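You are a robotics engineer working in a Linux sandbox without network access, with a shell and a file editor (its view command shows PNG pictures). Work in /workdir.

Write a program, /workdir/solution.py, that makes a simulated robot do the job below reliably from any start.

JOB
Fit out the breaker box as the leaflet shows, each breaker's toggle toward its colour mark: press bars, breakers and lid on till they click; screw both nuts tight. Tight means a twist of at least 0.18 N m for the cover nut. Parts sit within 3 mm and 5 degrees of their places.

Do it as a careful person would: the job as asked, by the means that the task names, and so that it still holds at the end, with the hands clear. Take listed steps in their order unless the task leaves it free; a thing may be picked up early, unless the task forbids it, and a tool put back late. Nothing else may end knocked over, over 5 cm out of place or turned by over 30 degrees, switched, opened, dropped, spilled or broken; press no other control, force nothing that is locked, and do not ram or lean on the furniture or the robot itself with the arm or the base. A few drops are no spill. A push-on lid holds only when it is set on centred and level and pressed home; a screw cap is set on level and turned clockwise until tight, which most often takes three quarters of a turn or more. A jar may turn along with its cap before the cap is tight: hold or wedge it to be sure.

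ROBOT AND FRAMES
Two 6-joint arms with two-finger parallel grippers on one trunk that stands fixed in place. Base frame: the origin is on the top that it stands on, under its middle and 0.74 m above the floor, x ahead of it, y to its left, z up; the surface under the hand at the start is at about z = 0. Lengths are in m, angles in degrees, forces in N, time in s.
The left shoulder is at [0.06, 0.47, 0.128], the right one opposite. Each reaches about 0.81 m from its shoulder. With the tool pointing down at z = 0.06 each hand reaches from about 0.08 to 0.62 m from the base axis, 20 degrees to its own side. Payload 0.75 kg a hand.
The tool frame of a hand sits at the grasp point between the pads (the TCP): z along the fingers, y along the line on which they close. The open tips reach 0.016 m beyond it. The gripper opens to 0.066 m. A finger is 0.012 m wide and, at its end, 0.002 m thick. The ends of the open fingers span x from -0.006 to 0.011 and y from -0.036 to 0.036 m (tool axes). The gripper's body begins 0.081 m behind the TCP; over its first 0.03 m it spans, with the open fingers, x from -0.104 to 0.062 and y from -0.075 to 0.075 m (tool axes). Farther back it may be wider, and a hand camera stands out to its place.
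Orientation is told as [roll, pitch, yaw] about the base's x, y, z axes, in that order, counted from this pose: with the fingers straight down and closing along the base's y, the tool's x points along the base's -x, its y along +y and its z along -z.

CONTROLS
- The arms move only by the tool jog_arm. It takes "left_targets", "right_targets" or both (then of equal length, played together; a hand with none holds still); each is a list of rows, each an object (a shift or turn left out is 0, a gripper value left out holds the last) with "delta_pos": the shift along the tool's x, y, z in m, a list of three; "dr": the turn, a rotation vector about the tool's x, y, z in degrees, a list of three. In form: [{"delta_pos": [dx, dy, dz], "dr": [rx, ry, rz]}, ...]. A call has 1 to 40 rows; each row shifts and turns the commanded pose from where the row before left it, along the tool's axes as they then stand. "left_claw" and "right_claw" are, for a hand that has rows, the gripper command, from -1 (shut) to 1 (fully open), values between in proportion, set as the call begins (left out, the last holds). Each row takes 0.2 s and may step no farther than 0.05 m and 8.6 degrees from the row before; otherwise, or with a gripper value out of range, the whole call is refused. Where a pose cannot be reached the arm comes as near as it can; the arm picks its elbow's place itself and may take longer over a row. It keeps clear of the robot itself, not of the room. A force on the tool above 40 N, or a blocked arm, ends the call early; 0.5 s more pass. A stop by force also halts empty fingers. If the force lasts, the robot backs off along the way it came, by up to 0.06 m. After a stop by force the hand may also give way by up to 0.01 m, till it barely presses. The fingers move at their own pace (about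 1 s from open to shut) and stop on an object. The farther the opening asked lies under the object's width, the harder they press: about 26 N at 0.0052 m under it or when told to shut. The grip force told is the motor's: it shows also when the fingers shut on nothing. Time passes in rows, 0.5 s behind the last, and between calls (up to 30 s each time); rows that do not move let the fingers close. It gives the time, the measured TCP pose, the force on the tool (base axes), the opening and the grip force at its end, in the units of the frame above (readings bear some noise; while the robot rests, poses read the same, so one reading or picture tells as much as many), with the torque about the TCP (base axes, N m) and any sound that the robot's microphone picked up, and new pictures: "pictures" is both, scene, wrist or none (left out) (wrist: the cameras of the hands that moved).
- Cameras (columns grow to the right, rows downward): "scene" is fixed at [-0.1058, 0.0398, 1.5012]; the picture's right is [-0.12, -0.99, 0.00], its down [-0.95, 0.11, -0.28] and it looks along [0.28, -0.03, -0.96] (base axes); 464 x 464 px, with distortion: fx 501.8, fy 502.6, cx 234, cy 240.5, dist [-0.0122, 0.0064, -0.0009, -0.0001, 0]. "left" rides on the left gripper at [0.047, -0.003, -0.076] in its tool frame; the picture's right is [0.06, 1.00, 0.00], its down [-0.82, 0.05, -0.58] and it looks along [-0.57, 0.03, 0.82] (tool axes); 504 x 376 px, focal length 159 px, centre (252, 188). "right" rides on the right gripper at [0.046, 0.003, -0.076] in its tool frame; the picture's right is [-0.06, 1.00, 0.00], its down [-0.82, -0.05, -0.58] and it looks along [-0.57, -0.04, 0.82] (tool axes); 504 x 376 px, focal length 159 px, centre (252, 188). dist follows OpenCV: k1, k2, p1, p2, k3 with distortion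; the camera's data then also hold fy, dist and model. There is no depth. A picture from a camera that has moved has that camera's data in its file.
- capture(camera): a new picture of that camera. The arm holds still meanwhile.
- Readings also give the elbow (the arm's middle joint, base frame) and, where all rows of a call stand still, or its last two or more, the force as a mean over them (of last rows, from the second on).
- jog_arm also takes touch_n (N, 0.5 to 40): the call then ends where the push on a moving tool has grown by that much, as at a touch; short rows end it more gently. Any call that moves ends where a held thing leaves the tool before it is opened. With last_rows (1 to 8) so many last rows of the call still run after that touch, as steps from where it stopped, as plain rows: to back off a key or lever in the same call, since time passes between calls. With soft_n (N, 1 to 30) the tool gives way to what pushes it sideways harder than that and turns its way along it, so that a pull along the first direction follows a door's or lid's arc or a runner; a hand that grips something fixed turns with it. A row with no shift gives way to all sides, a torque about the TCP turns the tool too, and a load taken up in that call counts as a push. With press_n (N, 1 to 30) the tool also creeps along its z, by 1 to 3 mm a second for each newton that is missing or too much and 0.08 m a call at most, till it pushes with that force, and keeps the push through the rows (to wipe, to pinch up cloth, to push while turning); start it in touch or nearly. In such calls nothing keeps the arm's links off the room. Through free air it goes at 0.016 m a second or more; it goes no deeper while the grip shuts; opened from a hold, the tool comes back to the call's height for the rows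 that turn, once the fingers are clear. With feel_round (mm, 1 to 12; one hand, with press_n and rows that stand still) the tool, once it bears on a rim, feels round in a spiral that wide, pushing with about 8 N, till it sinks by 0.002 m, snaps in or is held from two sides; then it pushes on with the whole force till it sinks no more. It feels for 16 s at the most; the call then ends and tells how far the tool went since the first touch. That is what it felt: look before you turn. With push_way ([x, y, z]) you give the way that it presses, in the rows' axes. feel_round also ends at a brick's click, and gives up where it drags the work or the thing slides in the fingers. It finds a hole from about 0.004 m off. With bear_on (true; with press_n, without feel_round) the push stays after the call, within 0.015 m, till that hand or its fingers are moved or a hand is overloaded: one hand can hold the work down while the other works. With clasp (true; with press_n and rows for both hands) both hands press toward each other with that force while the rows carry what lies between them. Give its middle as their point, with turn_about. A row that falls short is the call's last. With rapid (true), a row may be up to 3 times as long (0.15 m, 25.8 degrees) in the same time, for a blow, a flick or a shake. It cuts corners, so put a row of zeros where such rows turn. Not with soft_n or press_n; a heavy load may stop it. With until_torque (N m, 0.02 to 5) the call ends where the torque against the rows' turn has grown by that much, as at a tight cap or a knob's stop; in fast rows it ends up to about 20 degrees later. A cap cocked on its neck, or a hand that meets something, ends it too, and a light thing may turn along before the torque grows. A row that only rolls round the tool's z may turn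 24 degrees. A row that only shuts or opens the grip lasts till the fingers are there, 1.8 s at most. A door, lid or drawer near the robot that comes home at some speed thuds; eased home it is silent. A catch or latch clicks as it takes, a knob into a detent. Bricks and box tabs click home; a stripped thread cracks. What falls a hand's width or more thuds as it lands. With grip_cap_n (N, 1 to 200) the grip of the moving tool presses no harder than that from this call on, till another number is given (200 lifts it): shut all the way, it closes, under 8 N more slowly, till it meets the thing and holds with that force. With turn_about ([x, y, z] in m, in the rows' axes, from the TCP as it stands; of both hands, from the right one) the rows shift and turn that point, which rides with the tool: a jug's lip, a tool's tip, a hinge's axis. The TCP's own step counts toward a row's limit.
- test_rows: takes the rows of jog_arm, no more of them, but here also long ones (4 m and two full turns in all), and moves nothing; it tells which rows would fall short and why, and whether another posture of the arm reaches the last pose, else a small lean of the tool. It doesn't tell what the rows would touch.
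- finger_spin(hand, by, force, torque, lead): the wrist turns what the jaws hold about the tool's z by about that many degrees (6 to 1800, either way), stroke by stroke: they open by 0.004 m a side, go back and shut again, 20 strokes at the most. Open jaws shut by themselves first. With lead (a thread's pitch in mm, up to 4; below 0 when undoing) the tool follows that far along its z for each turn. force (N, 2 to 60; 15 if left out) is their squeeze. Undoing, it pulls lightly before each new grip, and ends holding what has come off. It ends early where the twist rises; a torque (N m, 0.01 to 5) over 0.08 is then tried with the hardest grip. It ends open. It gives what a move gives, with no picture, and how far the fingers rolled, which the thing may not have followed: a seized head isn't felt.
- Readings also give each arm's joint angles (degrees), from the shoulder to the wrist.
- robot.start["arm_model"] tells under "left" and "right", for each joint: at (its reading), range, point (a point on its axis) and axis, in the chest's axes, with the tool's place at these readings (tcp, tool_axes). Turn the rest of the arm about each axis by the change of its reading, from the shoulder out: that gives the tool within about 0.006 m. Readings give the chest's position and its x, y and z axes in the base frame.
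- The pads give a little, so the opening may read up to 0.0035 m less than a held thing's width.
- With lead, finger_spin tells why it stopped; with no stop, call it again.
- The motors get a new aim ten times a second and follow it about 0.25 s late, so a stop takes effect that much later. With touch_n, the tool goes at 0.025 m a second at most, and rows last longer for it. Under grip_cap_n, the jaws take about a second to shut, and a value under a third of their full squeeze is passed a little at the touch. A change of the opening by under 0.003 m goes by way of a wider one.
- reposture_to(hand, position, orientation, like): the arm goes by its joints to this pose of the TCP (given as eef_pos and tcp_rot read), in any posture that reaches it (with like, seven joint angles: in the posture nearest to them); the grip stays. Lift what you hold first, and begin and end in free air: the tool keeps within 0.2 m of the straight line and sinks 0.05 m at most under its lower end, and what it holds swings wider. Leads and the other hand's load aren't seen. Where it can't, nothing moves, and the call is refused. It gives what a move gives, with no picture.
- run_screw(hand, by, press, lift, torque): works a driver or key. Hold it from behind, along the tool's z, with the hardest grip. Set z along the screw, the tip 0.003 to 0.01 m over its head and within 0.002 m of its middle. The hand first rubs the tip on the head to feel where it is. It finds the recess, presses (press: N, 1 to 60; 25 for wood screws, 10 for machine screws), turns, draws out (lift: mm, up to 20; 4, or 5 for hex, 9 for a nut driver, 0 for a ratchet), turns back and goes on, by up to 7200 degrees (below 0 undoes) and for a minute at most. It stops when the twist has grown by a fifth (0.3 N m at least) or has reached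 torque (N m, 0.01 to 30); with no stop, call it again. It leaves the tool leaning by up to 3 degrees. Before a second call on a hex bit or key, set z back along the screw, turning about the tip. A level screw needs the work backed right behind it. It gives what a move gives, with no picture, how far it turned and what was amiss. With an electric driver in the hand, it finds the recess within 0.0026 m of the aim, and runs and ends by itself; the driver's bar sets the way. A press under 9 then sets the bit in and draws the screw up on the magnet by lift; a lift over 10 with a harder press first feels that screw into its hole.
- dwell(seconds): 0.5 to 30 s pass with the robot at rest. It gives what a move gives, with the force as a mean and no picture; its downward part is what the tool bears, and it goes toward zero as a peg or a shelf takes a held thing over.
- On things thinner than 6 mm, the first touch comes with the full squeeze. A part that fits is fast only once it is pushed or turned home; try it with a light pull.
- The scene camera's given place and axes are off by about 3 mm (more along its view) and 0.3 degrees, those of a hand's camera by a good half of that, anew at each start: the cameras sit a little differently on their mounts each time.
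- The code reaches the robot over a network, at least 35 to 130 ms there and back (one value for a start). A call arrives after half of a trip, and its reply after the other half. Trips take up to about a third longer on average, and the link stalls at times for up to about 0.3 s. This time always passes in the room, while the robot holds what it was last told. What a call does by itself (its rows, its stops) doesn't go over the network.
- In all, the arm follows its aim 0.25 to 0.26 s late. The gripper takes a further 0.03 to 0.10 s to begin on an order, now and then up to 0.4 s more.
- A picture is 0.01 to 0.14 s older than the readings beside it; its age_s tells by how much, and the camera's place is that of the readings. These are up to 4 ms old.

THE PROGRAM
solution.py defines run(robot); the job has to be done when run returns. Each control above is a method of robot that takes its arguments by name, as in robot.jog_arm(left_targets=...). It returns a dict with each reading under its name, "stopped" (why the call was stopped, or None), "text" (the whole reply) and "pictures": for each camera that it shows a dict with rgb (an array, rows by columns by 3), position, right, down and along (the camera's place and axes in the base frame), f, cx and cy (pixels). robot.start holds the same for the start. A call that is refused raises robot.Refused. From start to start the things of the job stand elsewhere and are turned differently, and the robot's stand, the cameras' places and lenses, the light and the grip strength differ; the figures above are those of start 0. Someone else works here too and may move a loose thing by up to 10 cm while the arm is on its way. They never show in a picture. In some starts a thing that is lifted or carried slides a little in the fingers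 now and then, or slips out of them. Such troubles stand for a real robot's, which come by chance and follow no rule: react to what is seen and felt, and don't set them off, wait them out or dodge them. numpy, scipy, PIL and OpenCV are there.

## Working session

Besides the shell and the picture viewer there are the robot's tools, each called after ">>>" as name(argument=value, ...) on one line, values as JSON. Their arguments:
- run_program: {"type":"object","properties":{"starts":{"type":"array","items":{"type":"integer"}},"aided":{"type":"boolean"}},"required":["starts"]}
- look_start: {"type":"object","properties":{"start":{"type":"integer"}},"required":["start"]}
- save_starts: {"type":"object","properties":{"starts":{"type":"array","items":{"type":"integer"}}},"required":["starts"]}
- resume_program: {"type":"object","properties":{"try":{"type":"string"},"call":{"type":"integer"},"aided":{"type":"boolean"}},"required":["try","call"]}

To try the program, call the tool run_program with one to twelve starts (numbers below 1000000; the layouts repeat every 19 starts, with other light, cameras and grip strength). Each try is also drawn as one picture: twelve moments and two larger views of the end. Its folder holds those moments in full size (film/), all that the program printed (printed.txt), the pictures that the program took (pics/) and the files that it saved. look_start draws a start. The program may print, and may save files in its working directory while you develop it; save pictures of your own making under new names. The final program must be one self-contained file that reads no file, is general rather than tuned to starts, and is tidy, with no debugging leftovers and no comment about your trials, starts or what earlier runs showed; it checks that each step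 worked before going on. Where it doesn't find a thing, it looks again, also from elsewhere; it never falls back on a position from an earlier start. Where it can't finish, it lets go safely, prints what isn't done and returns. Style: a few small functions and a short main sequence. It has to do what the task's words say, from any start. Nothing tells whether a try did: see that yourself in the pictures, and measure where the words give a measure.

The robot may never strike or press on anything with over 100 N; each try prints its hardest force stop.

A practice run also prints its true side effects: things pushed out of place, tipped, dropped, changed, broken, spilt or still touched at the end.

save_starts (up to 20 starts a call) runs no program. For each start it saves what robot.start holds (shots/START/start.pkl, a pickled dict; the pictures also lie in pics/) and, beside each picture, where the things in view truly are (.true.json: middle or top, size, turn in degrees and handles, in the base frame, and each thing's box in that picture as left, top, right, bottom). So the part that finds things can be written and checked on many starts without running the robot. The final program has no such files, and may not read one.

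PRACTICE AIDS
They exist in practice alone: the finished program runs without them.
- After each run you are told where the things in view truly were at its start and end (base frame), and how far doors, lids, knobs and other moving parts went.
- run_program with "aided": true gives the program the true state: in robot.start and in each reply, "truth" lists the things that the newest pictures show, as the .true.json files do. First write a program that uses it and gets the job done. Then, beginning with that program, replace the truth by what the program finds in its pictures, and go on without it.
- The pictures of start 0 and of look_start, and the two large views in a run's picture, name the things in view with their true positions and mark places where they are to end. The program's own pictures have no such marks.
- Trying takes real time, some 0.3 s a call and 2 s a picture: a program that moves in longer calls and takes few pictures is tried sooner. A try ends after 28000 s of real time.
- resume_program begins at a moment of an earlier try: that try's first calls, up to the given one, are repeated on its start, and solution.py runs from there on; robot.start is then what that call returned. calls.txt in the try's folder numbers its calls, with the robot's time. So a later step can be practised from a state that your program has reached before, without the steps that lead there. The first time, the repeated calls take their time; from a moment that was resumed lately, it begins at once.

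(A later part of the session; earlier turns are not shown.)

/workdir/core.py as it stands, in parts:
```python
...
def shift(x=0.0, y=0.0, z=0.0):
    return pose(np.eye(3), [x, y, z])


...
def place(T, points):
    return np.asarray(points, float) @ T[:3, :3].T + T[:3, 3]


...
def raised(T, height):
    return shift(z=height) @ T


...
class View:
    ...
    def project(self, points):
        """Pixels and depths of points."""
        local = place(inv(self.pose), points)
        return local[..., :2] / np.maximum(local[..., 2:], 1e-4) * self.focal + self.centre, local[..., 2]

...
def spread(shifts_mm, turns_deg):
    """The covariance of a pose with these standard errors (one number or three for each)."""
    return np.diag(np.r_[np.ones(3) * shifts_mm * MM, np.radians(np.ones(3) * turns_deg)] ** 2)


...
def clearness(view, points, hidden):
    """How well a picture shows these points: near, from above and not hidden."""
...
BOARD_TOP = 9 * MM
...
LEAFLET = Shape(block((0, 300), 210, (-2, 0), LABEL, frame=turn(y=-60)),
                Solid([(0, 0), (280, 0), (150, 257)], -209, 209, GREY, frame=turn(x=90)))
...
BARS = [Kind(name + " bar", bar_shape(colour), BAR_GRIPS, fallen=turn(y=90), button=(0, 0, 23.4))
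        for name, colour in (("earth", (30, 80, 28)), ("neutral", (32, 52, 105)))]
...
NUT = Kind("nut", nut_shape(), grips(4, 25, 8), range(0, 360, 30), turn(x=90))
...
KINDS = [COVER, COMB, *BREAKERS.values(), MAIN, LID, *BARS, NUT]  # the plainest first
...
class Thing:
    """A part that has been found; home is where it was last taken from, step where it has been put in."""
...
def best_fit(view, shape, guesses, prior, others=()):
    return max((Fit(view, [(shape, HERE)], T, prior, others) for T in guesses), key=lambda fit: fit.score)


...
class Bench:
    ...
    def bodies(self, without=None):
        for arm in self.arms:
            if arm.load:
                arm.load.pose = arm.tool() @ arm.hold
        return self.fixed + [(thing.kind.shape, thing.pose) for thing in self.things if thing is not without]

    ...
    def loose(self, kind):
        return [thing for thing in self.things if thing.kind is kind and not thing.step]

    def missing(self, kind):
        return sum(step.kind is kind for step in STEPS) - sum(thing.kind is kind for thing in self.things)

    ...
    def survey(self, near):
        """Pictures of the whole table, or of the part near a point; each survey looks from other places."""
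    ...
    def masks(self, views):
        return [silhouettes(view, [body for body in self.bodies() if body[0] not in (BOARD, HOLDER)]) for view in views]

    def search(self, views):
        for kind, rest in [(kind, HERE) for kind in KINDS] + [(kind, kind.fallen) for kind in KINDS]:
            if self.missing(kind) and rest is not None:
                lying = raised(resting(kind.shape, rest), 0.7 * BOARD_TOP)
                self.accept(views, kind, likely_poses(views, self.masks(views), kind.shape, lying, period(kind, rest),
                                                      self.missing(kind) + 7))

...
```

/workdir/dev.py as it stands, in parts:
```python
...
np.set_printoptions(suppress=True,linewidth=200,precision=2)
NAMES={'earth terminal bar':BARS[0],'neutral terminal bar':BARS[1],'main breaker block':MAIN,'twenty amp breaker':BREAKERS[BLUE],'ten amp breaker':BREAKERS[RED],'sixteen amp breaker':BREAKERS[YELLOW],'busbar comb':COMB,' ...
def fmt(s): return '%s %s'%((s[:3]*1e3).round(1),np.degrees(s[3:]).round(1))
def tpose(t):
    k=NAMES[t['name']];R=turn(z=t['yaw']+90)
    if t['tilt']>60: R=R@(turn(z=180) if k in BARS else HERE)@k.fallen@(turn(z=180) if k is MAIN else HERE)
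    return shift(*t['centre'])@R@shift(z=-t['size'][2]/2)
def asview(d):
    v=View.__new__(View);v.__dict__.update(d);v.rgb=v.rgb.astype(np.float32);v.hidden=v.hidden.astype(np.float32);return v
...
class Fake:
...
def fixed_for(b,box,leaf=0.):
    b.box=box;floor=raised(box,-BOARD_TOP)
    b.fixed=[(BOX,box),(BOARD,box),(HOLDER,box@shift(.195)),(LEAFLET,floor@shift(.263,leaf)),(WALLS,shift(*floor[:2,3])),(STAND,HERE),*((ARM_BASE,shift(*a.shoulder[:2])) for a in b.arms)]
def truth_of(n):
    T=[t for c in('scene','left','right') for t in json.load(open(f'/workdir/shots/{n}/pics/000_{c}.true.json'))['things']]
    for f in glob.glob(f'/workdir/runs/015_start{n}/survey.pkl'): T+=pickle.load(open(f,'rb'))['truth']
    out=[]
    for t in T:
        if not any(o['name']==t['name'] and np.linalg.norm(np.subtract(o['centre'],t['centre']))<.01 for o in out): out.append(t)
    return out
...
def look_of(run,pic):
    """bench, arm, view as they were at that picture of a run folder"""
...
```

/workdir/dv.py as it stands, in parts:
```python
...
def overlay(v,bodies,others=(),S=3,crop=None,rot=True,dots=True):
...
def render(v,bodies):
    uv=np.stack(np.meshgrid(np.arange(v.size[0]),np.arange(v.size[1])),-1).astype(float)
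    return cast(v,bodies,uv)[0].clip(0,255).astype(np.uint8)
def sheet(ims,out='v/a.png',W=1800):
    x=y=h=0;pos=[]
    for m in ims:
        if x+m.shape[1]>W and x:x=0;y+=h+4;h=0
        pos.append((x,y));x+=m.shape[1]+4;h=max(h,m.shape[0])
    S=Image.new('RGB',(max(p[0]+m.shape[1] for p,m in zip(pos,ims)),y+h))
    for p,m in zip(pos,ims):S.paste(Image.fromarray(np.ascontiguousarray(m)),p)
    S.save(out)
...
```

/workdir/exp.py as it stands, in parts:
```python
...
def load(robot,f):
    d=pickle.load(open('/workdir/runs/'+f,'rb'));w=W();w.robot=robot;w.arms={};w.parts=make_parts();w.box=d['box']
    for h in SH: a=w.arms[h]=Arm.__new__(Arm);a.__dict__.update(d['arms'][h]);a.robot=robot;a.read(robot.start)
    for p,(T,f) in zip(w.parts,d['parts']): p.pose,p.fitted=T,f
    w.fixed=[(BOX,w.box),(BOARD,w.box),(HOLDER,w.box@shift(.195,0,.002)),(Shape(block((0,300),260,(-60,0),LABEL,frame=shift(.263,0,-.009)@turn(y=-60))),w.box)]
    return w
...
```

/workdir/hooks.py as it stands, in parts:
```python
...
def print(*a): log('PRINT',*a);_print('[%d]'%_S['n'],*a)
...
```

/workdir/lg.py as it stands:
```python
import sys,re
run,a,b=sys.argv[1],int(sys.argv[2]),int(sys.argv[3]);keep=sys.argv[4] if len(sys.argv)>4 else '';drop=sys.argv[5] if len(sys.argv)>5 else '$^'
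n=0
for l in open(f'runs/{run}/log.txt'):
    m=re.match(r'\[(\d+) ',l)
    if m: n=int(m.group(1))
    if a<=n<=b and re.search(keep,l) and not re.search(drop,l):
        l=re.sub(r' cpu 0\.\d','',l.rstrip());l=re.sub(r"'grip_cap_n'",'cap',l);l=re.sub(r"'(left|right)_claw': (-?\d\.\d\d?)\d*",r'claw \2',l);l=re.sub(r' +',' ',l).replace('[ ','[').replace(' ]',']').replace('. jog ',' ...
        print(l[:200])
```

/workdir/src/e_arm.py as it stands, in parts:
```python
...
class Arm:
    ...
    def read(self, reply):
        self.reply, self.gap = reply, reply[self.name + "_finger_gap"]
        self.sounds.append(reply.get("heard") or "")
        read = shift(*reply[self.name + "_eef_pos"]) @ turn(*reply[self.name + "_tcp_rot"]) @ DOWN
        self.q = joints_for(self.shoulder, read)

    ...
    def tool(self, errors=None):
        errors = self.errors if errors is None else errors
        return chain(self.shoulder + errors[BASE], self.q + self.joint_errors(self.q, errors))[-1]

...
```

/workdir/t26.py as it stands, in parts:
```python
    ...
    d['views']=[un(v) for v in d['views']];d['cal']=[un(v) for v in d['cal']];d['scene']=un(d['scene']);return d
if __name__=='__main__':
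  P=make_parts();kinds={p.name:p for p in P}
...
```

View /workdir/runs/017_start1/film.png

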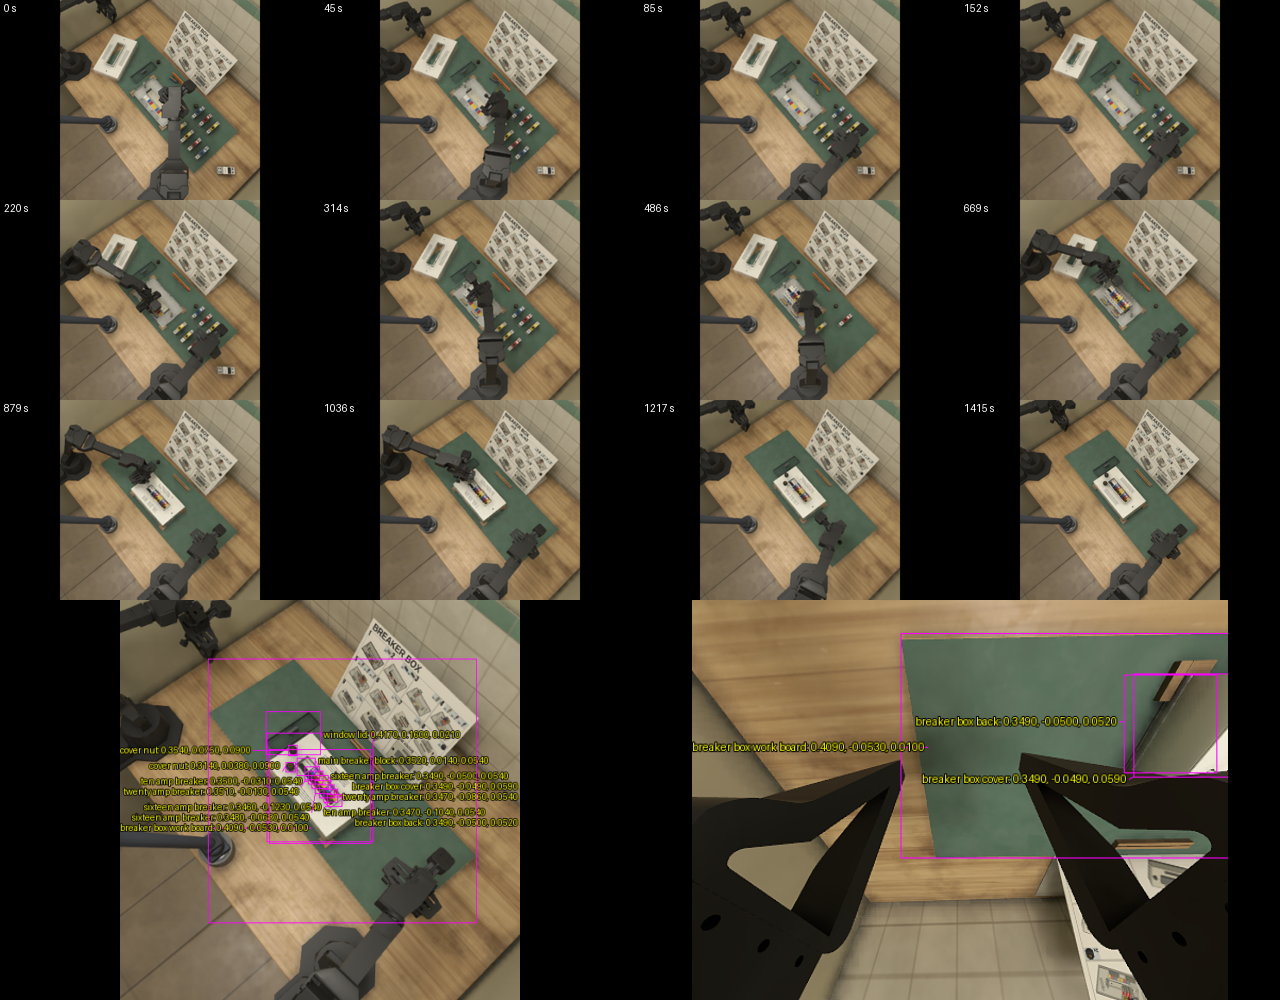

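```bash
cd /workdir; python3 lg.py 017_start1 545 612 '' 'check_hold|look pic|> '; python3 lg.py 017_start1 682 703 '' 'check_hold|look pic|> '
```

```text
[545 819] r 1 [311.5 56.2 137.1] F [-3 -5 -0] Tz -0.02 gap 22.9
[546 819] r 1 [311.5 55.8 135.5] F [4 8 -0] Tz -0.01 gap 22.9
[546 819] < settle False [0 -0.2 -3.4] [-0.9 -0.1 -0.1]
[547 820] r 2 [310.6 57.4 125.4] F [7 15 2] Tz 0.0 gap 22.9
[548 820] sight True 0.61 n700 [-0.3 0.2 -0.3] [-0 -0.1 0.1]
[549 822] r 1 [312.1 56 125.2] F [6 14 1] Tz -0.04 gap 22.9
[549 822] < settle True [0.2 0.2 1.1] [-0.2 -0 -0.1]
[550 823] r 6 [312.2 56.7 121.1] F [6 13 2] Tz -0.03 gap 22.9
[551 825] r 6 [312.5 57.1 112.6] F [4 9 3] Tz -0.02 gap 22.9
[551 825] < sink h -0.7 off [0.5 1.4 -0.7] [0.8 -0 0]
[552 826] r 1 [312.5 57.1 112.5] F [-2 -4 -0] Tz -0.04 gap 22.9
[553 827] r 3 {cap: 200, claw -0.09} [312.9 57.1 112.5] F [-3 -5 -1] Tz 0.01 gap 30.0
[554 829] r 5 [313.1 55.8 154.2] F [-1 -1 -3] Tz -0.01 gap 30.0
[554 829] < insert False
[555 834] r 21 [291.5 -429.3 168.7] F [7 2 1] Tz -0.01 gap 30.0
[556 838] l 18 {claw 1.0} [313.4 53.7 129.5] F [-4 9 -2] Tz 0.01 gap 65.9
[557 838] sight True 0.76 n544 [0.4 0.4 0.6] [0 -0.1 -0.1]
[557 838] < look_at_seat 0.51 [0.8 1.9 -3.7] [-0.9 -0.3 0.1] | true-est [1.6 3.5 0.4] yaw -144 tilt 0
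[558 840] l 4 {claw 0.09} [315 51.5 123.9] F [1 -2 3] Tz 0.0 gap 35.9
[559 840] l 1 [316.1 52 118.5] F [-3 3 0] Tz 0.01 gap 35.9
[559 840] < settle True [-0.4 0.3 -1.7] [0.5 -0 0]
[560 842] l 4 [317.3 51.4 100.5] F [0 -2 4] Tz 0.0 gap 35.9
[561 843] l 1 [316.9 52.1 99.8] F [-2 1 1] Tz 0.01 gap 35.9
[561 843] < settle True [0.5 0.4 -0.4] [0.4 0.2 -0.2]
[562 845] l 3 {cap: 12, claw -1.0} [316.8 53.4 98.6] F [-0 2 4] Tz 0.0 gap 25.2
[563 848] l 13 {'until_torque': 0.2} [315 51 97.7] F [1 1 2] Tz 0.07 gap 24.4
[564 849] l 3 {cap: 200, claw 0.09} [315.1 51.4 97.5] F [1 -0 0] Tz 0.0 gap 36.3
[565 852] l 13 [313.8 52.4 97.4] F [-0 -1 3] Tz -0.05 gap 36.3
[565 852] < twist False
[566 853] l 1 [316.7 52.6 98] F [4 -9 -0] Tz 0.02 gap 36.3
[567 854] l 1 [318 50.9 101.2] F [1 -2 -3] Tz -0.01 gap 36.3
[567 854] < settle False [1.4 -0.8 0.7] [-0.1 -0.3 0.4]
[568 856] l 3 {cap: 12, claw -1.0} [317.4 49.6 102.9] F [-2 1 -2] Tz -0.05 gap 23.7
[569 860] l 13 {'until_torque': 0.2} [317.8 49.5 103.4] F [-4 6 -4] Tz 0.0 gap 23.7
[570 861] l 3 {cap: 200, claw 0.09} [318.1 48.3 105] F [-1 2 -2] Tz 0.01 gap 35.5
[571 864] l 13 [318.6 47.6 105.3] F [5 -7 -1] Tz 0.01 gap 35.5
[571 864] < twist False
[572 865] l 1 [315.8 52.8 100.4] F [-1 1 1] Tz -0.03 gap 35.5
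[573 866] l 1 [316.8 51.4 100.2] F [-4 6 0] Tz 0.01 gap 35.5
[573 866] < settle False [0.2 -0.3 -0.3] [-0.1 -0.1 0.8]
[574 868] l 3 {cap: 12, claw -1.0} [317.4 50 100.8] F [-6 10 0] Tz -0.05 gap 24.4
[575 871] l 13 {'until_torque': 0.2} [317 49.7 100] F [-5 6 0] Tz 0.03 gap 23.7
[576 872] l 3 {cap: 200, claw 0.09} [318.5 50.3 100.3] F [-4 7 -2] Tz -0.01 gap 35.5
[577 876] l 13 [318.6 50 100.1] F [-1 3 0] Tz 0.01 gap 35.5
[577 876] < twist False
[578 876] l 1 [316.2 50.8 99.5] F [5 -9 -0] Tz -0.02 gap 35.5
[579 877] l 1 [315.7 52.8 99.2] F [6 -10 -0] Tz 0.0 gap 35.5
[579 877] < settle False [-0.9 1.1 -1.3] [0.4 0.2 0.4]
[580 880] l 3 {cap: 12, claw -1.0} [316.5 54.8 99.7] F [4 -5 1] Tz -0.05 gap 24.4
[581 883] l 13 {'until_torque': 0.2} [312.7 53.3 100.5] F [3 -7 1] Tz 0.05 gap 23.7
[582 885] l 3 {cap: 200, claw 0.09} [314.2 54.1 100.8] F [3 -7 0] Tz -0.01 gap 35.5
[583 888] l 13 [315.4 55.4 101.6] F [3 -6 0] Tz -0.05 gap 35.5
[583 888] < twist False
[584 889] l 1 [317.3 52.2 101.6] F [-2 2 1] Tz 0.01 gap 35.5
[584 889] < settle True [0.7 0.5 1.1] [-0.5 -0.3 0.3]
[585 891] l 3 {cap: 12, claw -1.0} [315.4 50.2 99.7] F [-3 5 0] Tz 0.01 gap 23.7
[586 894] l 13 {'until_torque': 0.2} [317.5 51 99.1] F [-4 5 -0] Tz 0.04 gap 23.7
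[587 895] l 3 {cap: 200, claw 0.09} [317.5 50.8 99.2] F [-2 5 -0] Tz -0.03 gap 35.5
[588 899] l 13 [317.5 50.4 99.5] F [-3 7 -2] Tz 0.01 gap 35.5
[588 899] < twist False
[589 899] l 1 [316.7 52 99.6] F [1 -2 -2] Tz 0.01 gap 35.5
[589 899] < settle True [0.1 0.3 -0.9] [0.4 0 -0]
[590 901] l 3 {cap: 12, claw -1.0} [316.3 52.2 99.6] F [2 -4 -1] Tz -0.03 gap 24.4
[591 905] l 13 {'until_torque': 0.2} [315.4 51.9 99.3] F [3 -5 -1] Tz 0.02 gap 23.7
[592 906] l 3 {cap: 200, claw 0.09} [315.9 52.1 99.5] F [0 -1 -2] Tz -0.01 gap 35.5
[593 909] l 13 [315.8 52.3 100.1] F [0 -1 -2] Tz 0.03 gap 35.5
[593 909] < twist False
[594 910] l 1 [317.6 49.1 104.1] F [-2 2 -3] Tz -0.01 gap 35.5
[595 911] l 1 [316.9 51.1 99.7] F [6 -10 1] Tz 0.01 gap 35.5
[595 911] < settle False [0.3 -0.6 -0.8] [-0.2 -0.1 0.1]
[596 913] l 3 {cap: 12, claw -1.0} [315.9 51.3 98.6] F [4 -7 0] Tz -0.01 gap 24.4
[597 916] l 13 {'until_torque': 0.2} [315.7 52.4 98.1] F [0 -1 -3] Tz 0.03 gap 23.7
[598 918] l 3 {cap: 200, claw 0.09} [315.8 52.3 98.5] F [0 -1 -2] Tz 0.02 gap 35.5
[599 921] l 13 [317.1 52 101] F [1 -2 -2] Tz 0.01 gap 35.5
[599 921] < twist False
[599 921] < settle True [0.5 0.3 0.5] [-0.1 -0 -0.2]
[600 923] l 3 {cap: 12, claw -1.0} [315.6 50.7 101.3] F [2 -4 -0] Tz 0.01 gap 24.1
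[601 926] l 13 {'until_torque': 0.2} [319.8 51.7 101] F [6 -7 -0] Tz 0.19 gap 23.7
[602 927] l 3 {cap: 200, claw 0.09} [318.4 51.4 101] F [1 -2 -2] Tz 0.0 gap 35.5
[603 931] l 13 [317 51.3 102] F [1 -2 -2] Tz -0.01 gap 35.5
[603 931] < twist False
[603 931] < settle True [0.4 -0.4 1.5] [-0.5 -0.3 -0.8]
[604 932] l 3 {cap: 12, claw -1.0} [316 51.1 102] F [-1 1 -0] Tz 0.03 gap 24.4
[605 936] l 13 {'until_torque': 0.2} [311.4 55.1 102.6] F [1 -1 -0] Tz 0.0 gap 0.0 STOPPED stopped in row 8 (left hand): the held thing left the tool; the commanded pose is now the measured one
[606 938] l 3 {cap: 200, claw 0.09} [311.4 55 102.6] F [1 -1 1] Tz 0.03 gap 35.9
[607 939] l 6 [295.8 41.3 103.5] F [-5 -14 0] Tz -0.5 gap 36.3
[607 939] < twist False
[608 940] l 1 [308.9 48.4 104] F [-12 0 -0] Tz -0.13 gap 34.8
[609 941] l 1 [313.3 51.1 104.2] F [-14 -4 5] Tz 0.05 gap 34.0
[609 941] < settle False [-3.3 -0.7 3.7] [-0.2 0.2 1.1]
[610 943] l 3 {cap: 12, claw -1.0} [327.9 53.8 105.6] F [-5 -7 2] Tz -0.05 gap 0.0
[610 943] !! twist the fingers miss the nut
[610 943] !! screw_tight the fingers miss the nut
[610 943] PRINT Mishap: the fingers miss the nut.
[611 945] l 3 {cap: 200, claw -0.81} [325.1 54.3 105.6] F [-5 -11 9] Tz -0.05 gap 4.8
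[612 947] l 6 [339.1 65.6 164.5] F [-0 1 -5] Tz 0.01 gap 5.9
[682 1058] sight True 0.59 n1507 [-4.4 -0.3 -0.3] [-0.2 0.2 0.5]
[682 1058] < look_at_seat 0.59 [2.8 0.1 -7] [-0.4 0.2 -0.1] | true-est [0.6 0.5 -5.6] yaw -49 tilt 0
[683 1061] l 9 {claw 0.09} [346.2 62.7 125.5] F [1 -2 3] Tz -0.07 gap 35.9
[684 1062] l 1 [345.1 62.5 120.6] F [-1 2 1] Tz 0.03 gap 35.9
[684 1062] < settle True [0.2 0.3 -0.7] [0.2 0.4 0.2]
[685 1063] l 4 [345.8 61 101] F [2 -2 4] Tz -0.01 gap 35.9
[686 1064] l 1 [344.4 62.5 99.8] F [4 -4 -0] Tz -0.02 gap 35.9
[686 1064] < settle True [-0.4 0.4 -1.6] [0.6 0.1 -0.3]
[687 1066] l 3 {cap: 12, claw -1.0} [343.9 63.8 98.8] F [6 -6 -0] Tz 0.04 gap 24.1
[688 1069] l 13 {'until_torque': 0.2} [338.7 68.4 99.4] F [-0 0 0] Tz -0.07 gap 11.1 STOPPED stopped in row 7 (left hand): the held thing left the tool; the commanded pose is now the measured one
[689 1070] l 3 {cap: 200, claw 0.09} [338.2 68.1 99.4] F [1 1 -0] Tz -0.02 gap 35.9
[690 1072] l 6 [323.8 53.7 99.8] F [-1 -16 -0] Tz -0.47 gap 35.9
[690 1072] < twist False
[691 1073] l 1 [334.6 55 104.9] F [-7 -14 -6] Tz -0.2 gap 35.2
[692 1074] l 1 [355.3 69.2 105.5] F [0 -1 1] Tz -0.03 gap 35.9
[692 1074] < settle False [10.6 7.4 4] [0.3 -1.2 1.4]
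[693 1077] l 3 {cap: 12, claw -1.0} [357.1 76.8 105] F [-6 -4 9] Tz 0.01 gap 23.7
[694 1078] l 13 {'until_torque': 0.2} [354.3 69.8 105.1] F [2 -7 0] Tz -0.16 gap 23.7 STOPPED stopped in row 3 (left hand): the torque grew by the amount asked; the commanded pose is now the measured 
[695 1079] l 3 {cap: 200, claw 0.09} [356.4 73.5 105.3] F [0 -1 0] Tz -0.03 gap 36.3
[696 1080] l 1 [356.2 74.5 104.5] F [4 -6 2] Tz -0.01 gap 36.3
[696 1080] < twist True
[697 1082] l 3 {cap: 200, claw -1.0} [356 74.5 104.3] F [1 -2 -0] Tz -0.05 gap 23.7
[698 1083] l 31 {'until_torque': 0.3} [356.2 74.9 104.3] F [4 -3 4] Tz -0.15 gap 22.9 STOPPED stopped in row 4 (left hand): the torque grew by the amount asked; the commanded pose is now the measured 
[699 1085] l 3 {cap: 200, claw 0.09} [356.6 75.3 104.4] F [1 1 -1] Tz 0.01 gap 36.3
[700 1085] l 1 [356.3 75.2 104.4] F [-3 3 -2] Tz -0.07 gap 36.3
[700 1085] < twist True
[701 1087] l 5 [344 62.7 142.7] F [-0 1 -5] Tz 0.02 gap 36.3
[702 1088] l 3 {cap: 200, claw 1.0} [343.7 62.6 145] F [2 -3 -2] Tz 0.03 gap 65.9
[703 1088] sight True 0.70 n894 [-13.8 -13.2 1.6] [-0.1 0 0.7]
[703 1088] < look_at_seat 0.54 [1.1 1.3 -6.7] [-0.2 -0.3 0.1] | true-est [1.6 -7.5 -5.6] yaw -50 tilt 0
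[703 1088] ==== STEP 13 nut cpu 91
[703 1088] < plan nut left cost 12.9 lean 5 w 25 final False from [488.6 127.2 6.4] yaw 0.6 tilt 0.0 to [252.8 140.7 9] yaw 119.8 tilt 0.0 cpu 2.7
```

```bash
cd /workdir; python3 lg.py 017_start1 326 355 '' 'check_hold|look pic|> '; echo; python3 lg.py 017_start1 370 400 '' 'check_hold|look pic|> ';  echo; python3 lg.py 017_start1 432 437 '' 'check_hold|look pic|> '
```

```text
[326 504] r 14 [313.6 -137.6 166.2] F [2 1 2] Tz 0.01 gap 44.0
[327 504] sight True 0.58 n1595 [-0.3 0.2 0] [0 -0 0]
[328 505] r 1 [311.8 -136.2 164.4] F [-3 -4 -2] Tz 0.01 gap 44.0
[328 505] < settle True [-0.6 0.1 -0] [-0.2 -0.5 -0.1]
[329 508] r 10 [312.9 -136.8 96.2] F [1 1 3] Tz 0.03 gap 44.0
[330 508] sight True 0.58 n1550 [0.5 -0.1 0.2] [0 -0 -0.1]
[331 509] r 2 [311.7 -134.7 87.8] F [-2 -3 1] Tz 0.03 gap 44.0
[332 510] r 1 [315.5 -130.5 93] F [-3 -4 -4] Tz 0.02 gap 44.0 HEARD pop, pop, pop
[333 511] r 1 [314.8 -131.4 90.4] F [4 4 -2] Tz 0.01 gap 44.0 HEARD pop
[334 511] r 1 [312.6 -132.8 88.9] F [5 6 -2] Tz -0.02 gap 44.0
[335 512] r 1 [311 -134.3 87.7] F [6 7 -1] Tz -0.01 gap 44.0
[335 512] < settle False [-1.7 -0.4 -2] [-0.3 0.3 -0.1]
[336 514] r 6 [311.2 -134 87.2] F [-0 0 16] Tz 0.01 gap 44.0
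[337 515] r 3 [312.3 -133.9 82.8] F [2 5 7] Tz 0.12 gap 44.0 HEARD snap
[337 515] < sink h 0.0 off [-0.4 0.6 0.2] [0.5 -0.2 -0.1]
[338 516] r 1 [312.4 -133.9 82.8] F [2 6 -3] Tz 0.01 gap 44.0
[339 518] r 3 {cap: 200, claw 0.51} [312.4 -133.8 83] F [-1 -2 -2] Tz -0.02 gap 50.3 HEARD pop
[340 519] r 5 [311.3 -136 122.4] F [-1 1 -4] Tz -0.04 gap 50.3
[340 519] < insert False
[341 526] r 30 {claw 0.0} [320.2 -126.8 139.4] F [-0 -0 4] Tz 0.04 gap 33.3
[342 526] sight True 0.49 n1700 [0.3 0.1 0.2] [0 0 -0]
[343 528] r 4 {claw -1.0} [319.8 -126.7 123.9] F [1 1 3] Tz 0.06 gap 0.0
[344 529] r 1 [320.6 -127.7 118.7] F [-0 -1 2] Tz 0.1 gap 0.0
[345 530] r 1 [320.9 -125.9 120.5] F [-2 -3 -2] Tz 0.06 gap 0.0
[345 530] < settle True [0.6 0.5 0.9] [-0.2 -0.1 0.2]
[346 531] r 4 [320.3 -125.2 104.8] F [1 -0 8] Tz 0.1 gap 0.0 HEARD snap
[347 532] r 1 [320.4 -125.3 104.8] F [-1 -3 5] Tz -0.02 gap 0.0
[348 534] r 5 [319.6 -125 129] F [0 1 -5] Tz -0.1 gap 0.0
[349 535] r 4 {claw 0.0} [316.7 -108.6 137.7] F [-1 -2 3] Tz 0.02 gap 32.9
[350 535] sight True 0.47 n1811 [-0.2 0.1 0.2] [0 0 0]
[351 537] r 4 {claw -1.0} [319.2 -107.8 124.2] F [1 1 4] Tz 0.11 gap 0.0
[352 537] r 1 [319.8 -107.9 119.8] F [1 1 3] Tz 0.12 gap 0.0
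[352 537] < settle True [-0.5 0.3 0.2] [-0.3 0.4 0]
[353 539] r 4 [322 -108.4 105.1] F [-1 1 8] Tz 0.1 gap 0.0 HEARD snap
[354 540] r 1 [322.1 -108.5 105] F [-5 -4 6] Tz -0.11 gap 0.0
[355 541] r 5 [322.5 -108.4 129.3] F [1 0 -4] Tz -0.1 gap 0.0
[355 541] ==== STEP 9 yellow breaker cpu 62
[355 541] < plan yellow breaker right cost 1.1 lean 10 w 45 final True from [294.9 -295.4 7.4] yaw -0.2 tilt 0.2 to [311.7 -152.3 16.4] yaw -0.2 tilt 0.0

[370 562] r 1 [311.8 -155.2 163.9] F [-0 1 2] Tz 0.03 gap 44.0
[371 563] r 1 [312.3 -155.3 162.5] F [-4 -4 -2] Tz 0.06 gap 44.0
[371 563] < settle True [-0.5 -0.2 -1.6] [-0.3 0.2 -0.1]
[372 565] r 8 [313.5 -153.7 110.1] F [0 0 4] Tz 0.01 gap 44.0
[373 565] sight True 0.45 n1537 [0.5 -0.2 0] [0 -0 -0]
[374 566] r 1 [313.5 -151.8 104] F [1 0 2] Tz 0.03 gap 44.0
[375 567] r 1 [312.2 -152.2 103.9] F [-0 1 -4] Tz -0.07 gap 44.0
[376 568] r 1 [312.8 -151.4 105] F [0 -0 -3] Tz -0.06 gap 44.0
[376 568] < settle True [-0.1 0.2 -2] [0.1 0.2 0]
[377 570] r 6 [312.1 -151.7 97.9] F [0 0 3] Tz 0.03 gap 44.0 HEARD pop
[378 572] r 6 [312 -152 89.9] F [-2 -1 1] Tz 0.01 gap 44.0
[379 573] r 6 [313.2 -151.4 83.1] F [0 2 4] Tz 0.04 gap 44.0
[379 573] < sink h 0.5 off [0 0.3 0.5] [0.1 0 0.1]
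[380 575] r 4 [313.1 -151.5 82] F [2 1 22] Tz 0.13 gap 44.0 HEARD snap
[381 576] r 1 [313.2 -151.7 82.2] F [2 2 9] Tz 0.08 gap 44.0
[382 578] r 3 {cap: 200, claw 0.51} [313.3 -151.7 82.3] F [-2 -2 -1] Tz -0.01 gap 50.3
[383 579] r 5 [313.1 -151.9 120.8] F [-0 0 -5] Tz -0.06 gap 50.3
[383 579] < insert False
[384 586] r 30 {claw 0.0} [320.9 -145.5 137.6] F [-0 -0 3] Tz 0.01 gap 33.3
[385 586] sight True 0.52 n1672 [0.2 0.2 0.2] [0 -0 -0]
[386 588] r 4 {claw -1.0} [321.1 -144.5 124.3] F [1 -0 3] Tz 0.09 gap 0.0
[387 589] r 1 [319.9 -144.8 120.1] F [1 -0 3] Tz 0.02 gap 0.0
[387 589] < settle True [-0.7 -0.1 0.8] [-0.1 0.3 -0.1]
[388 590] r 4 [320.1 -145.8 104.7] F [1 -0 11] Tz 0.12 gap 0.0
[389 592] r 4 [320.3 -145.5 104.5] F [-5 -6 12] Tz 0.04 gap 0.0
[390 593] r 4 [320.4 -145.3 104.4] F [-8 -8 16] Tz -0.09 gap 0.0
[391 594] r 1 [320.5 -145.3 104.6] F [-2 -4 6] Tz -0.09 gap 0.0
[392 595] r 5 [320.5 -144.9 130.4] F [1 0 -5] Tz -0.11 gap 0.0
[393 597] r 4 {claw 0.0} [318 -128.1 135.5] F [-2 -3 2] Tz 0.09 gap 32.9
[394 597] sight True 0.51 n1897 [-0.1 0.1 0.3] [0 0 -0]
[395 598] r 3 {claw -1.0} [318.9 -127 124.5] F [1 0 4] Tz 0.12 gap 0.0
[396 599] r 1 [319.5 -127.1 120.4] F [-4 -4 0] Tz 0.07 gap 0.0
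[397 600] r 1 [321 -126.4 120.5] F [-3 -3 -0] Tz 0.08 gap 0.0
[397 600] < settle True [0.4 0.1 1.2] [0 -0.1 -0.5]
[398 601] r 5 [322.6 -126.7 104.9] F [0 0 7] Tz 0.07 gap 0.0 HEARD snap
[399 602] r 1 [322.6 -126.8 104.9] F [-4 -1 3] Tz -0.08 gap 0.0
[400 604] r 5 [323.7 -127.5 129.1] F [0 0 -5] Tz -0.1 gap 0.0 HEARD pop
[400 604] !! press the red breaker does not click home
[400 604] PRINT Mishap: the red breaker does not click home.

[432 650] l 1 [317.7 -129.2 111.6] F [6 -13 -0] Tz 0.06 gap 0.0
[433 651] l 1 [317.9 -127.5 110.8] F [5 -11 -1] Tz 0.04 gap 0.0
[433 651] < settle False [0.5 -0.2 -0.7] [-0.1 -0.1 0.2]
[434 653] l 4 [318.9 -128.4 98.5] F [2 -2 5] Tz -0.1 gap 0.0
[435 654] l 4 [318.2 -126.7 98.6] F [8 -13 7] Tz -0.03 gap 0.0 HEARD snap
[436 655] l 1 [318.1 -126.6 98.5] F [-1 0 1] Tz 0.06 gap 0.0 HEARD pop
[437 656] l 5 [317.9 -127.2 128.6] F [-0 1 -5] Tz 0.04 gap 0.0
[437 656] !! press the red breaker does not click home
[437 656] PRINT Mishap: the red breaker does not click home.
```

```bash
cd /workdir
grep -n "look pic" runs/017_start0/log.txt | awk '{print $1,$5,$6}' | tr '\n' ';' | tail -c 1500 | head -c 700; cat > t33.py <<'EOF'
exec(open('dev.py').read())
L=pickle.load(open('runs/017_start0/looks.pkl','rb'))
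ims=[]
for l in L:
    if l['n'] in (120,123,128,133):
        b,a,v=look_of('017_start0',l['pic']);th=b.loose(BARS[0])[0];print(l['pic'],b.file)
        T=a.tool()@a.hold if a.load else th.pose
        uv=v.project(T[:3,3])[0].astype(int)
        ims.append(overlay(v,[(th.kind.shape,T)],b.bodies(th),S=4,crop=(uv[0]-70,max(uv[1]-70,0),uv[0]+70,uv[1]+70),dots=l['n']==133))
sheet(ims,W=1200)
EOF
python3 t33.py
```

```text
7:[5 2 left;10:[7 3 left;13:[9 4 left;16:[11 5 left;22:[14 6 right;25:[16 7 right;28:[18 8 right;31:[20 9 right;36:[22 10 right;38:[24 11 right;40:[26 12 right;42:[28 13 right;44:[30 14 right;46:[32 15 right;48:[34 16 right;50:[36 17 right;52:[38 18 right;54:[40 19 right;56:[42 20 right;58:[44 21 right;61:[47 22 left;63:[49 23 left;65:[51 24 left;67:[53 25 left;69:[55 26 left;71:[57 27 left;73:[59 28 left;75:[61 29 left;77:[63 30 left;79:[65 31 left;81:[67 32 left;83:[69 33 left;87:[71 34 left;89:[73 35 left;91:[75 36 left;93:[77 37 left;95:[79 38 left;97:[81 39 left;99:[83 40 left;101:[85 41 left;103:[87 42 left;105:[89 43 left;107:[91 44 left;109:[93 45 left;112:[96 46 right;114:[98 47 rig58 runs/017_start0/pics/144_right.png
59 runs/017_start0/pics/147_right.png
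60 runs/017_start0/pics/152_right.png
62 runs/017_start0/pics/158_right.png
```

View /workdir/v/a.png

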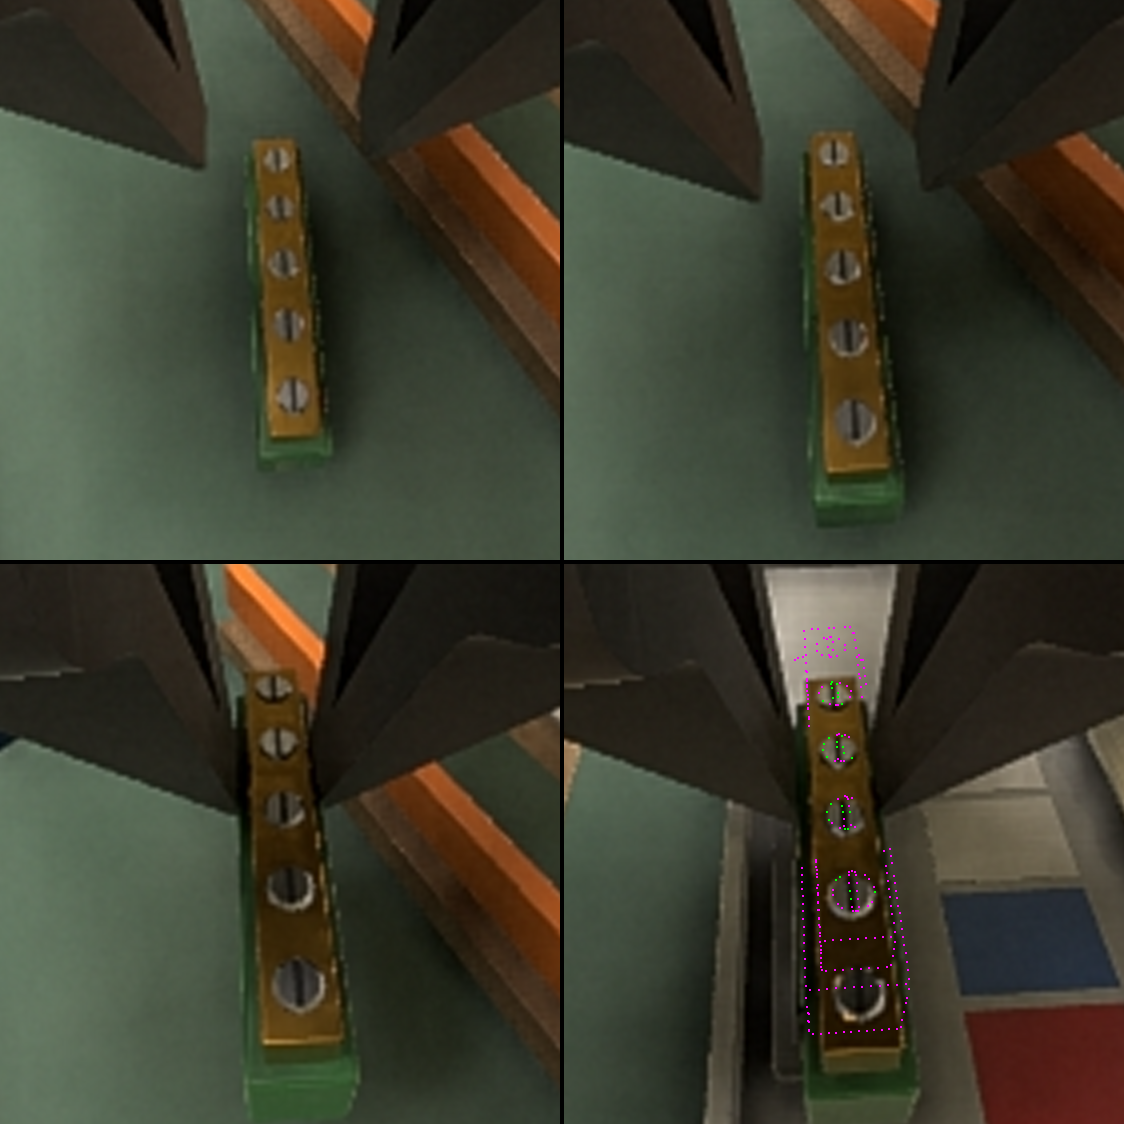

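```bash
cd /workdir; cat > t34.py <<'EOF'
# search on saved surveys; prints merits of true / false guesses
exec(open('dev.py').read())
def load(tag):
    if tag.startswith('015'):
        n=int(tag.split('start')[1]);d=pickle.load(open(f'runs/{tag}/survey.pkl','rb'));b=Bench(Fake(n))
        views=[asview(v if isinstance(v,dict) else v[-1]) for v in d['views']];fixed_for(b,d['box'])
        sc=asview(d['scene']);floor=raised(b.box,-BOARD_TOP)
        b.fixed[3]=(LEAFLET,best_fit(sc,LEAFLET,[floor@shift(.263,y) for y in np.arange(-.14,.15,.02)],spread((8,12,.1),(.01,.01,2))).pose)
        tr=truth_of(n)
    else:
        L=pickle.load(open(f'runs/{tag}/looks.pkl','rb'));L=[l for l in L if l['pic']>=10 and not l['things']];views=[];tr=[]
        for l in L:
            b,a,v=look_of(tag,l['pic']);views.append(v)
        tr=truth_of(int(tag.split('start')[1])%19)
    c=[t for t in tr if t['name']=='busbar comb'][0]['centre'];off=b.box[:3,3]-[c[0]-.195,c[1],.009]
    return b,views,[dict(t,centre=t['centre']+off) for t in tr if t['name'] in NAMES]
def nearest(tr,kind,T):
    c=place(T,[0,0,kind.shape.high[2]/2]);return min([np.linalg.norm(c-t['centre']) for t in tr if NAMES[t['name']] is kind]+[9])
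if __name__=='__main__':
  idf=identify
  for tag in sys.argv[1:]:
    t0=time.time();b,views,tr=load(tag);rec=collections.defaultdict(list)
    def identify(views,masks,kind,guess,others):
        m,T=idf(views,masks,kind,guess,others);rec[kind.name].append((m,nearest(tr,kind,T),T));return m,T
    b.search(views);o=[]
    for k,r in rec.items():
        good=sorted({round(m,2) for m,d,T in r if d<.005});bad=max([(round(m,2),round(d*1e3),*(T[:2,3]*1e3).round()) for m,d,T in r if d>=.005],default=(0,))
        o.append('%s %s%s'%(k[:5],good and good[0],' BAD%s'%(tuple(map(float,bad)),) if bad[0]>.05 else ''))
    print(tag,len(views),'%.0fs'%(time.time()-t0),'; '.join(o).replace('np.float64',''),'MISSING',[k.name for k in KINDS if b.missing(k)],'WRONG',[(t.kind.name,round(nearest(tr,t.kind,t.pose)*1e3)) for t in b.things if nearest(tr,t.kind,t.pose)>.005],flush=True)
EOF
export OMP_NUM_THREADS=1 OPENBLAS_NUM_THREADS=1; (python3 t34.py 017_start0 015_start2 015_start3 015_start4 015_start5 015_start7 > o1.txt 2>&1 & python3 t34.py 017_start1 015_start9 015_start12 015_start13 015_start17 015_start18 > o2.txt 2>&1; wait); cat o1.txt o2.txt
```

```text
017_start0 24 52s cover 0.76 BAD(0.22, 36.0, 301.0, 363.0); comb 0.51; yello 0.51; red b 0.5; blue  0.5; main  0.62; lid 0.4 BAD(0.17000000178813934, 27.0, 406.0, 179.0); earth []; neutr 0.21; nut 0.51 BAD(0.10000000149011612, 17.0, 169.0, -270.0) MISSING ['earth bar', 'nut'] WRONG []
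015_start2 12 39s cover 0.69 BAD(0.4399999976158142, 36.0, 326.0, 441.0); comb 0.62; yello 0.48 BAD(0.15000000596046448, 76.0, 375.0, -189.0); red b 0.46; blue  0.39; main  []; lid 0.45 BAD(0.25999999046325684, 41.0, 335.0, 239.0); earth 0.14; neutr 0.2; nut 0.45 MISSING ['main block'] WRONG []
015_start3 12 39s cover 0.45; comb 0.65; yello 0.48; red b 0.46; blue  0.4 BAD(0.11999999731779099, 72.0, 372.0, -190.0); main  0.58; lid 0.5 BAD(0.25, 42.0, 334.0, 237.0); earth 0.29; neutr [] BAD(0.15000000596046448, 5.0, 475.0, 146.0); nut 0.51 BAD(0.4099999964237213, 7.0, 526.0, 224.0) MISSING [] WRONG [('neutral bar', 5), ('nut', 7)]
015_start4 12 46s cover 0.4 BAD(0.11999999731779099, 35.0, 357.0, 483.0); comb 0.55; yello 0.44; red b 0.5; blue  0.46; main  0.55; lid 0.53 BAD(0.33000001311302185, 75.0, 237.0, 246.0); earth [] BAD(0.07000000029802322, 381.0, 153.0, -71.0); neutr 0.19; nut 0.38 BAD(0.08, 393.0, 439.0, -209.0) MISSING ['earth bar'] WRONG []
015_start5 12 44s cover 0.69 BAD(0.46000000834465027, 53.0, 480.0, 454.0); comb 0.59; yello 0.46; red b 0.5; blue  0.48; main  0.5; lid 0.49 BAD(0.33000001311302185, 25.0, 300.0, 288.0); earth []; neutr 0.24; nut 0.4 BAD(0.10000000149011612, 64.0, 438.0, -210.0) MISSING ['earth bar'] WRONG []
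015_start7 12 36s cover 0.52; comb 0.6; yello 0.46 BAD(0.15000000596046448, 76.0, 377.0, -188.0); red b 0.45; blue  0.4; main  [] BAD(0.4699999988079071, 6.0, 275.0, -451.0); lid [] BAD(0.4399999976158142, 6.0, 478.0, 269.0); earth 0.23; neutr 0.19; nut [] BAD(0.5, 6.0, 536.0, 135.0) MISSING [] WRONG [('main block', 6), ('lid', 6), ('nut', 6), ('nut', 6)]
017_start1 24 39s cover 0.62 BAD(0.23999999463558197, 113.0, 351.0, 222.0); comb 0.63; yello 0.49 BAD(0.5, 6.0, 436.0, -417.0); red b [] BAD(0.5099999904632568, 5.0, 438.0, -358.0); blue  0.41 BAD(0.46000000834465027, 8.0, 289.0, -474.0); main  [] BAD(0.5, 10.0, 321.0, -625.0); lid 0.41 BAD(0.1899999976158142, 24.0, 348.0, 133.0); earth 0.26; neutr 0.25; nut 0.51 BAD(0.4300000071525574, 6.0, 464.0, -257.0) MISSING [] WRONG [('yellow breaker', 6), ('red breaker', 5), ('red breaker', 5), ('blue breaker', 8), ('main block', 10), ('nut', 6)]
015_start9 12 42s cover 0.44 BAD(0.1599999964237213, 36.0, 331.0, 330.0); comb 0.53; yello 0.39 BAD(0.1599999964237213, 94.0, 433.0, -276.0); red b 0.38; blue  0.49; main  []; lid 0.54; earth 0.24; neutr 0.2; nut 0.32 BAD(0.25, 8.0, 205.0, 148.0) MISSING ['main block'] WRONG [('nut', 8)]
015_start12 12 43s cover 0.33 BAD(0.26, 32.0, 365.0, 499.0); comb 0.63; yello 0.5 BAD(0.5299999713897705, 6.0, 441.0, -312.0); red b 0.47 BAD(0.44999998807907104, 6.0, 441.0, -253.0); blue  [] BAD(0.5, 6.0, 442.0, -192.0); main  []; lid 0.6 BAD(0.46000000834465027, 20.0, 261.0, 264.0); earth [] BAD(0.20999999344348907, 6.0, 526.0, -239.0); neutr [] BAD(0.17, 6.0, 451.0, -135.0); nut [] BAD(0.5400000214576721, 6.0, 522.0, -93.0) MISSING ['main block'] WRONG [('yellow breaker', 6), ('red breaker', 6), ('blue breaker', 6), ('blue breaker', 6), ('earth bar', 6), ('neutral bar', 6), ('nut', 6), ('nut', 7)]
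015_start13 12 46s cover 0.5 BAD(0.18, 118.0, 326.0, 390.0); comb 0.6; yello 0.42; red b 0.51; blue  0.39; main  0.43; lid 0.59 BAD(0.2800000011920929, 56.0, 453.0, 274.0); earth 0.22; neutr 0.24; nut 0.53 BAD(0.23999999463558197, 123.0, 438.0, -207.0) MISSING ['red breaker'] WRONG [('nut', 105)]
015_start17 12 49s cover 0.47 BAD(0.23000000417232513, 83.0, 487.0, 449.0); comb 0.61; yello 0.43; red b 0.42; blue  0.44; main  0.57; lid 0.52 BAD(0.3700000047683716, 57.0, 383.0, 343.0); earth [] BAD(0.07999999821186066, 394.0, 203.0, -69.0); neutr 0.22; nut [] BAD(0.4699999988079071, 6.0, 242.0, 274.0) MISSING ['earth bar'] WRONG [('nut', 6), ('nut', 17)]
015_start18 12 38s cover 0.5 BAD(0.14000000059604645, 36.0, 447.0, 365.0); comb 0.67; yello 0.51 BAD(0.11999999731779099, 69.0, 367.0, -190.0); red b 0.44; blue  0.4; main  [] BAD(0.5899999737739563, 6.0, 401.0, -437.0); lid 0.44 BAD(0.2199999988079071, 41.0, 334.0, 237.0); earth 0.28; neutr 0.21; nut 0.44 MISSING [] WRONG [('main block', 6)]
```

```bash
cd /workdir; cat > t35.py <<'EOF'
exec(open('t34.py').read().split("if __name__")[0])
ims=[]
for tag,kind in (('017_start0',BARS[0]),('017_start0',NUT),('015_start4',BARS[0]),('015_start5',BARS[0]),('015_start17',BARS[0]),('015_start2',BARS[1])):
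    b,views,tr=load(tag);t=min([t for t in tr if NAMES[t['name']] is kind],key=lambda t:t['centre'][0]);T=tpose(t)
    b.things=[Thing(NAMES[x['name']],tpose(x)) for x in tr if x is not t];masks=b.masks(views)
    cl=[clearness(v,place(T,kind.points[::3])[None],m).mean() for v,m in zip(views,masks)];print(tag,kind.name,t['centre'],np.sort(cl)[::-1][:4].round(2),identify(views,masks,kind,T,b.bodies())[0])
    for k in np.argsort(cl)[::-1][:3]:
        v=views[k];uv=v.project(place(T,[0,0,.01]))[0].astype(int).clip(38,v.size-38);f=best_fit(v,kind.shape,[T],spread(4,4),b.bodies());print('   %.2f'%f.score,end='')
        c=(uv[0]-38,uv[1]-38,uv[0]+38,uv[1]+38)
        ims.append(overlay(v,[(kind.shape,f.pose)],b.bodies(),S=4,crop=c,dots=False))
        if len(ims)%4==1:
            v.rgb=render(v,[(kind.shape,f.pose)]+b.bodies()).astype(np.float32);ims.append(overlay(v,[(kind.shape,f.pose)],b.bodies(),S=4,crop=c,dots=False))
sheet(ims,W=1240)
EOF
python3 t35.py
```

```text
017_start0 earth bar [ 0.41 -0.05  0.02] [0.4  0.23 0.09 0.07] 0.2844495
   0.32   0.44   0.45017_start0 nut [ 0.16 -0.26  0.02] [0.31 0.06 0.03 0.01] 0.5098811044121062
   0.47   0.68   0.00015_start4 earth bar [ 0.52 -0.2   0.02] [0.23 0.01 0.01 0.01] 0.22091709
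   0.28   0.27   0.33015_start5 earth bar [ 0.43 -0.1   0.02] [0.27 0.06 0.06 0.03] 0.27016658
   0.38   0.38   0.33015_start17 earth bar [ 0.59 -0.19  0.01] [0.1  0.01 0.   0.  ] -0.007883459
   0.22   0.26   0.27015_start2 neutral bar [0.53 0.16 0.02] [0.1  0.01 0.01 0.  ] 0.2007657
   0.34   0.36   0.28
```

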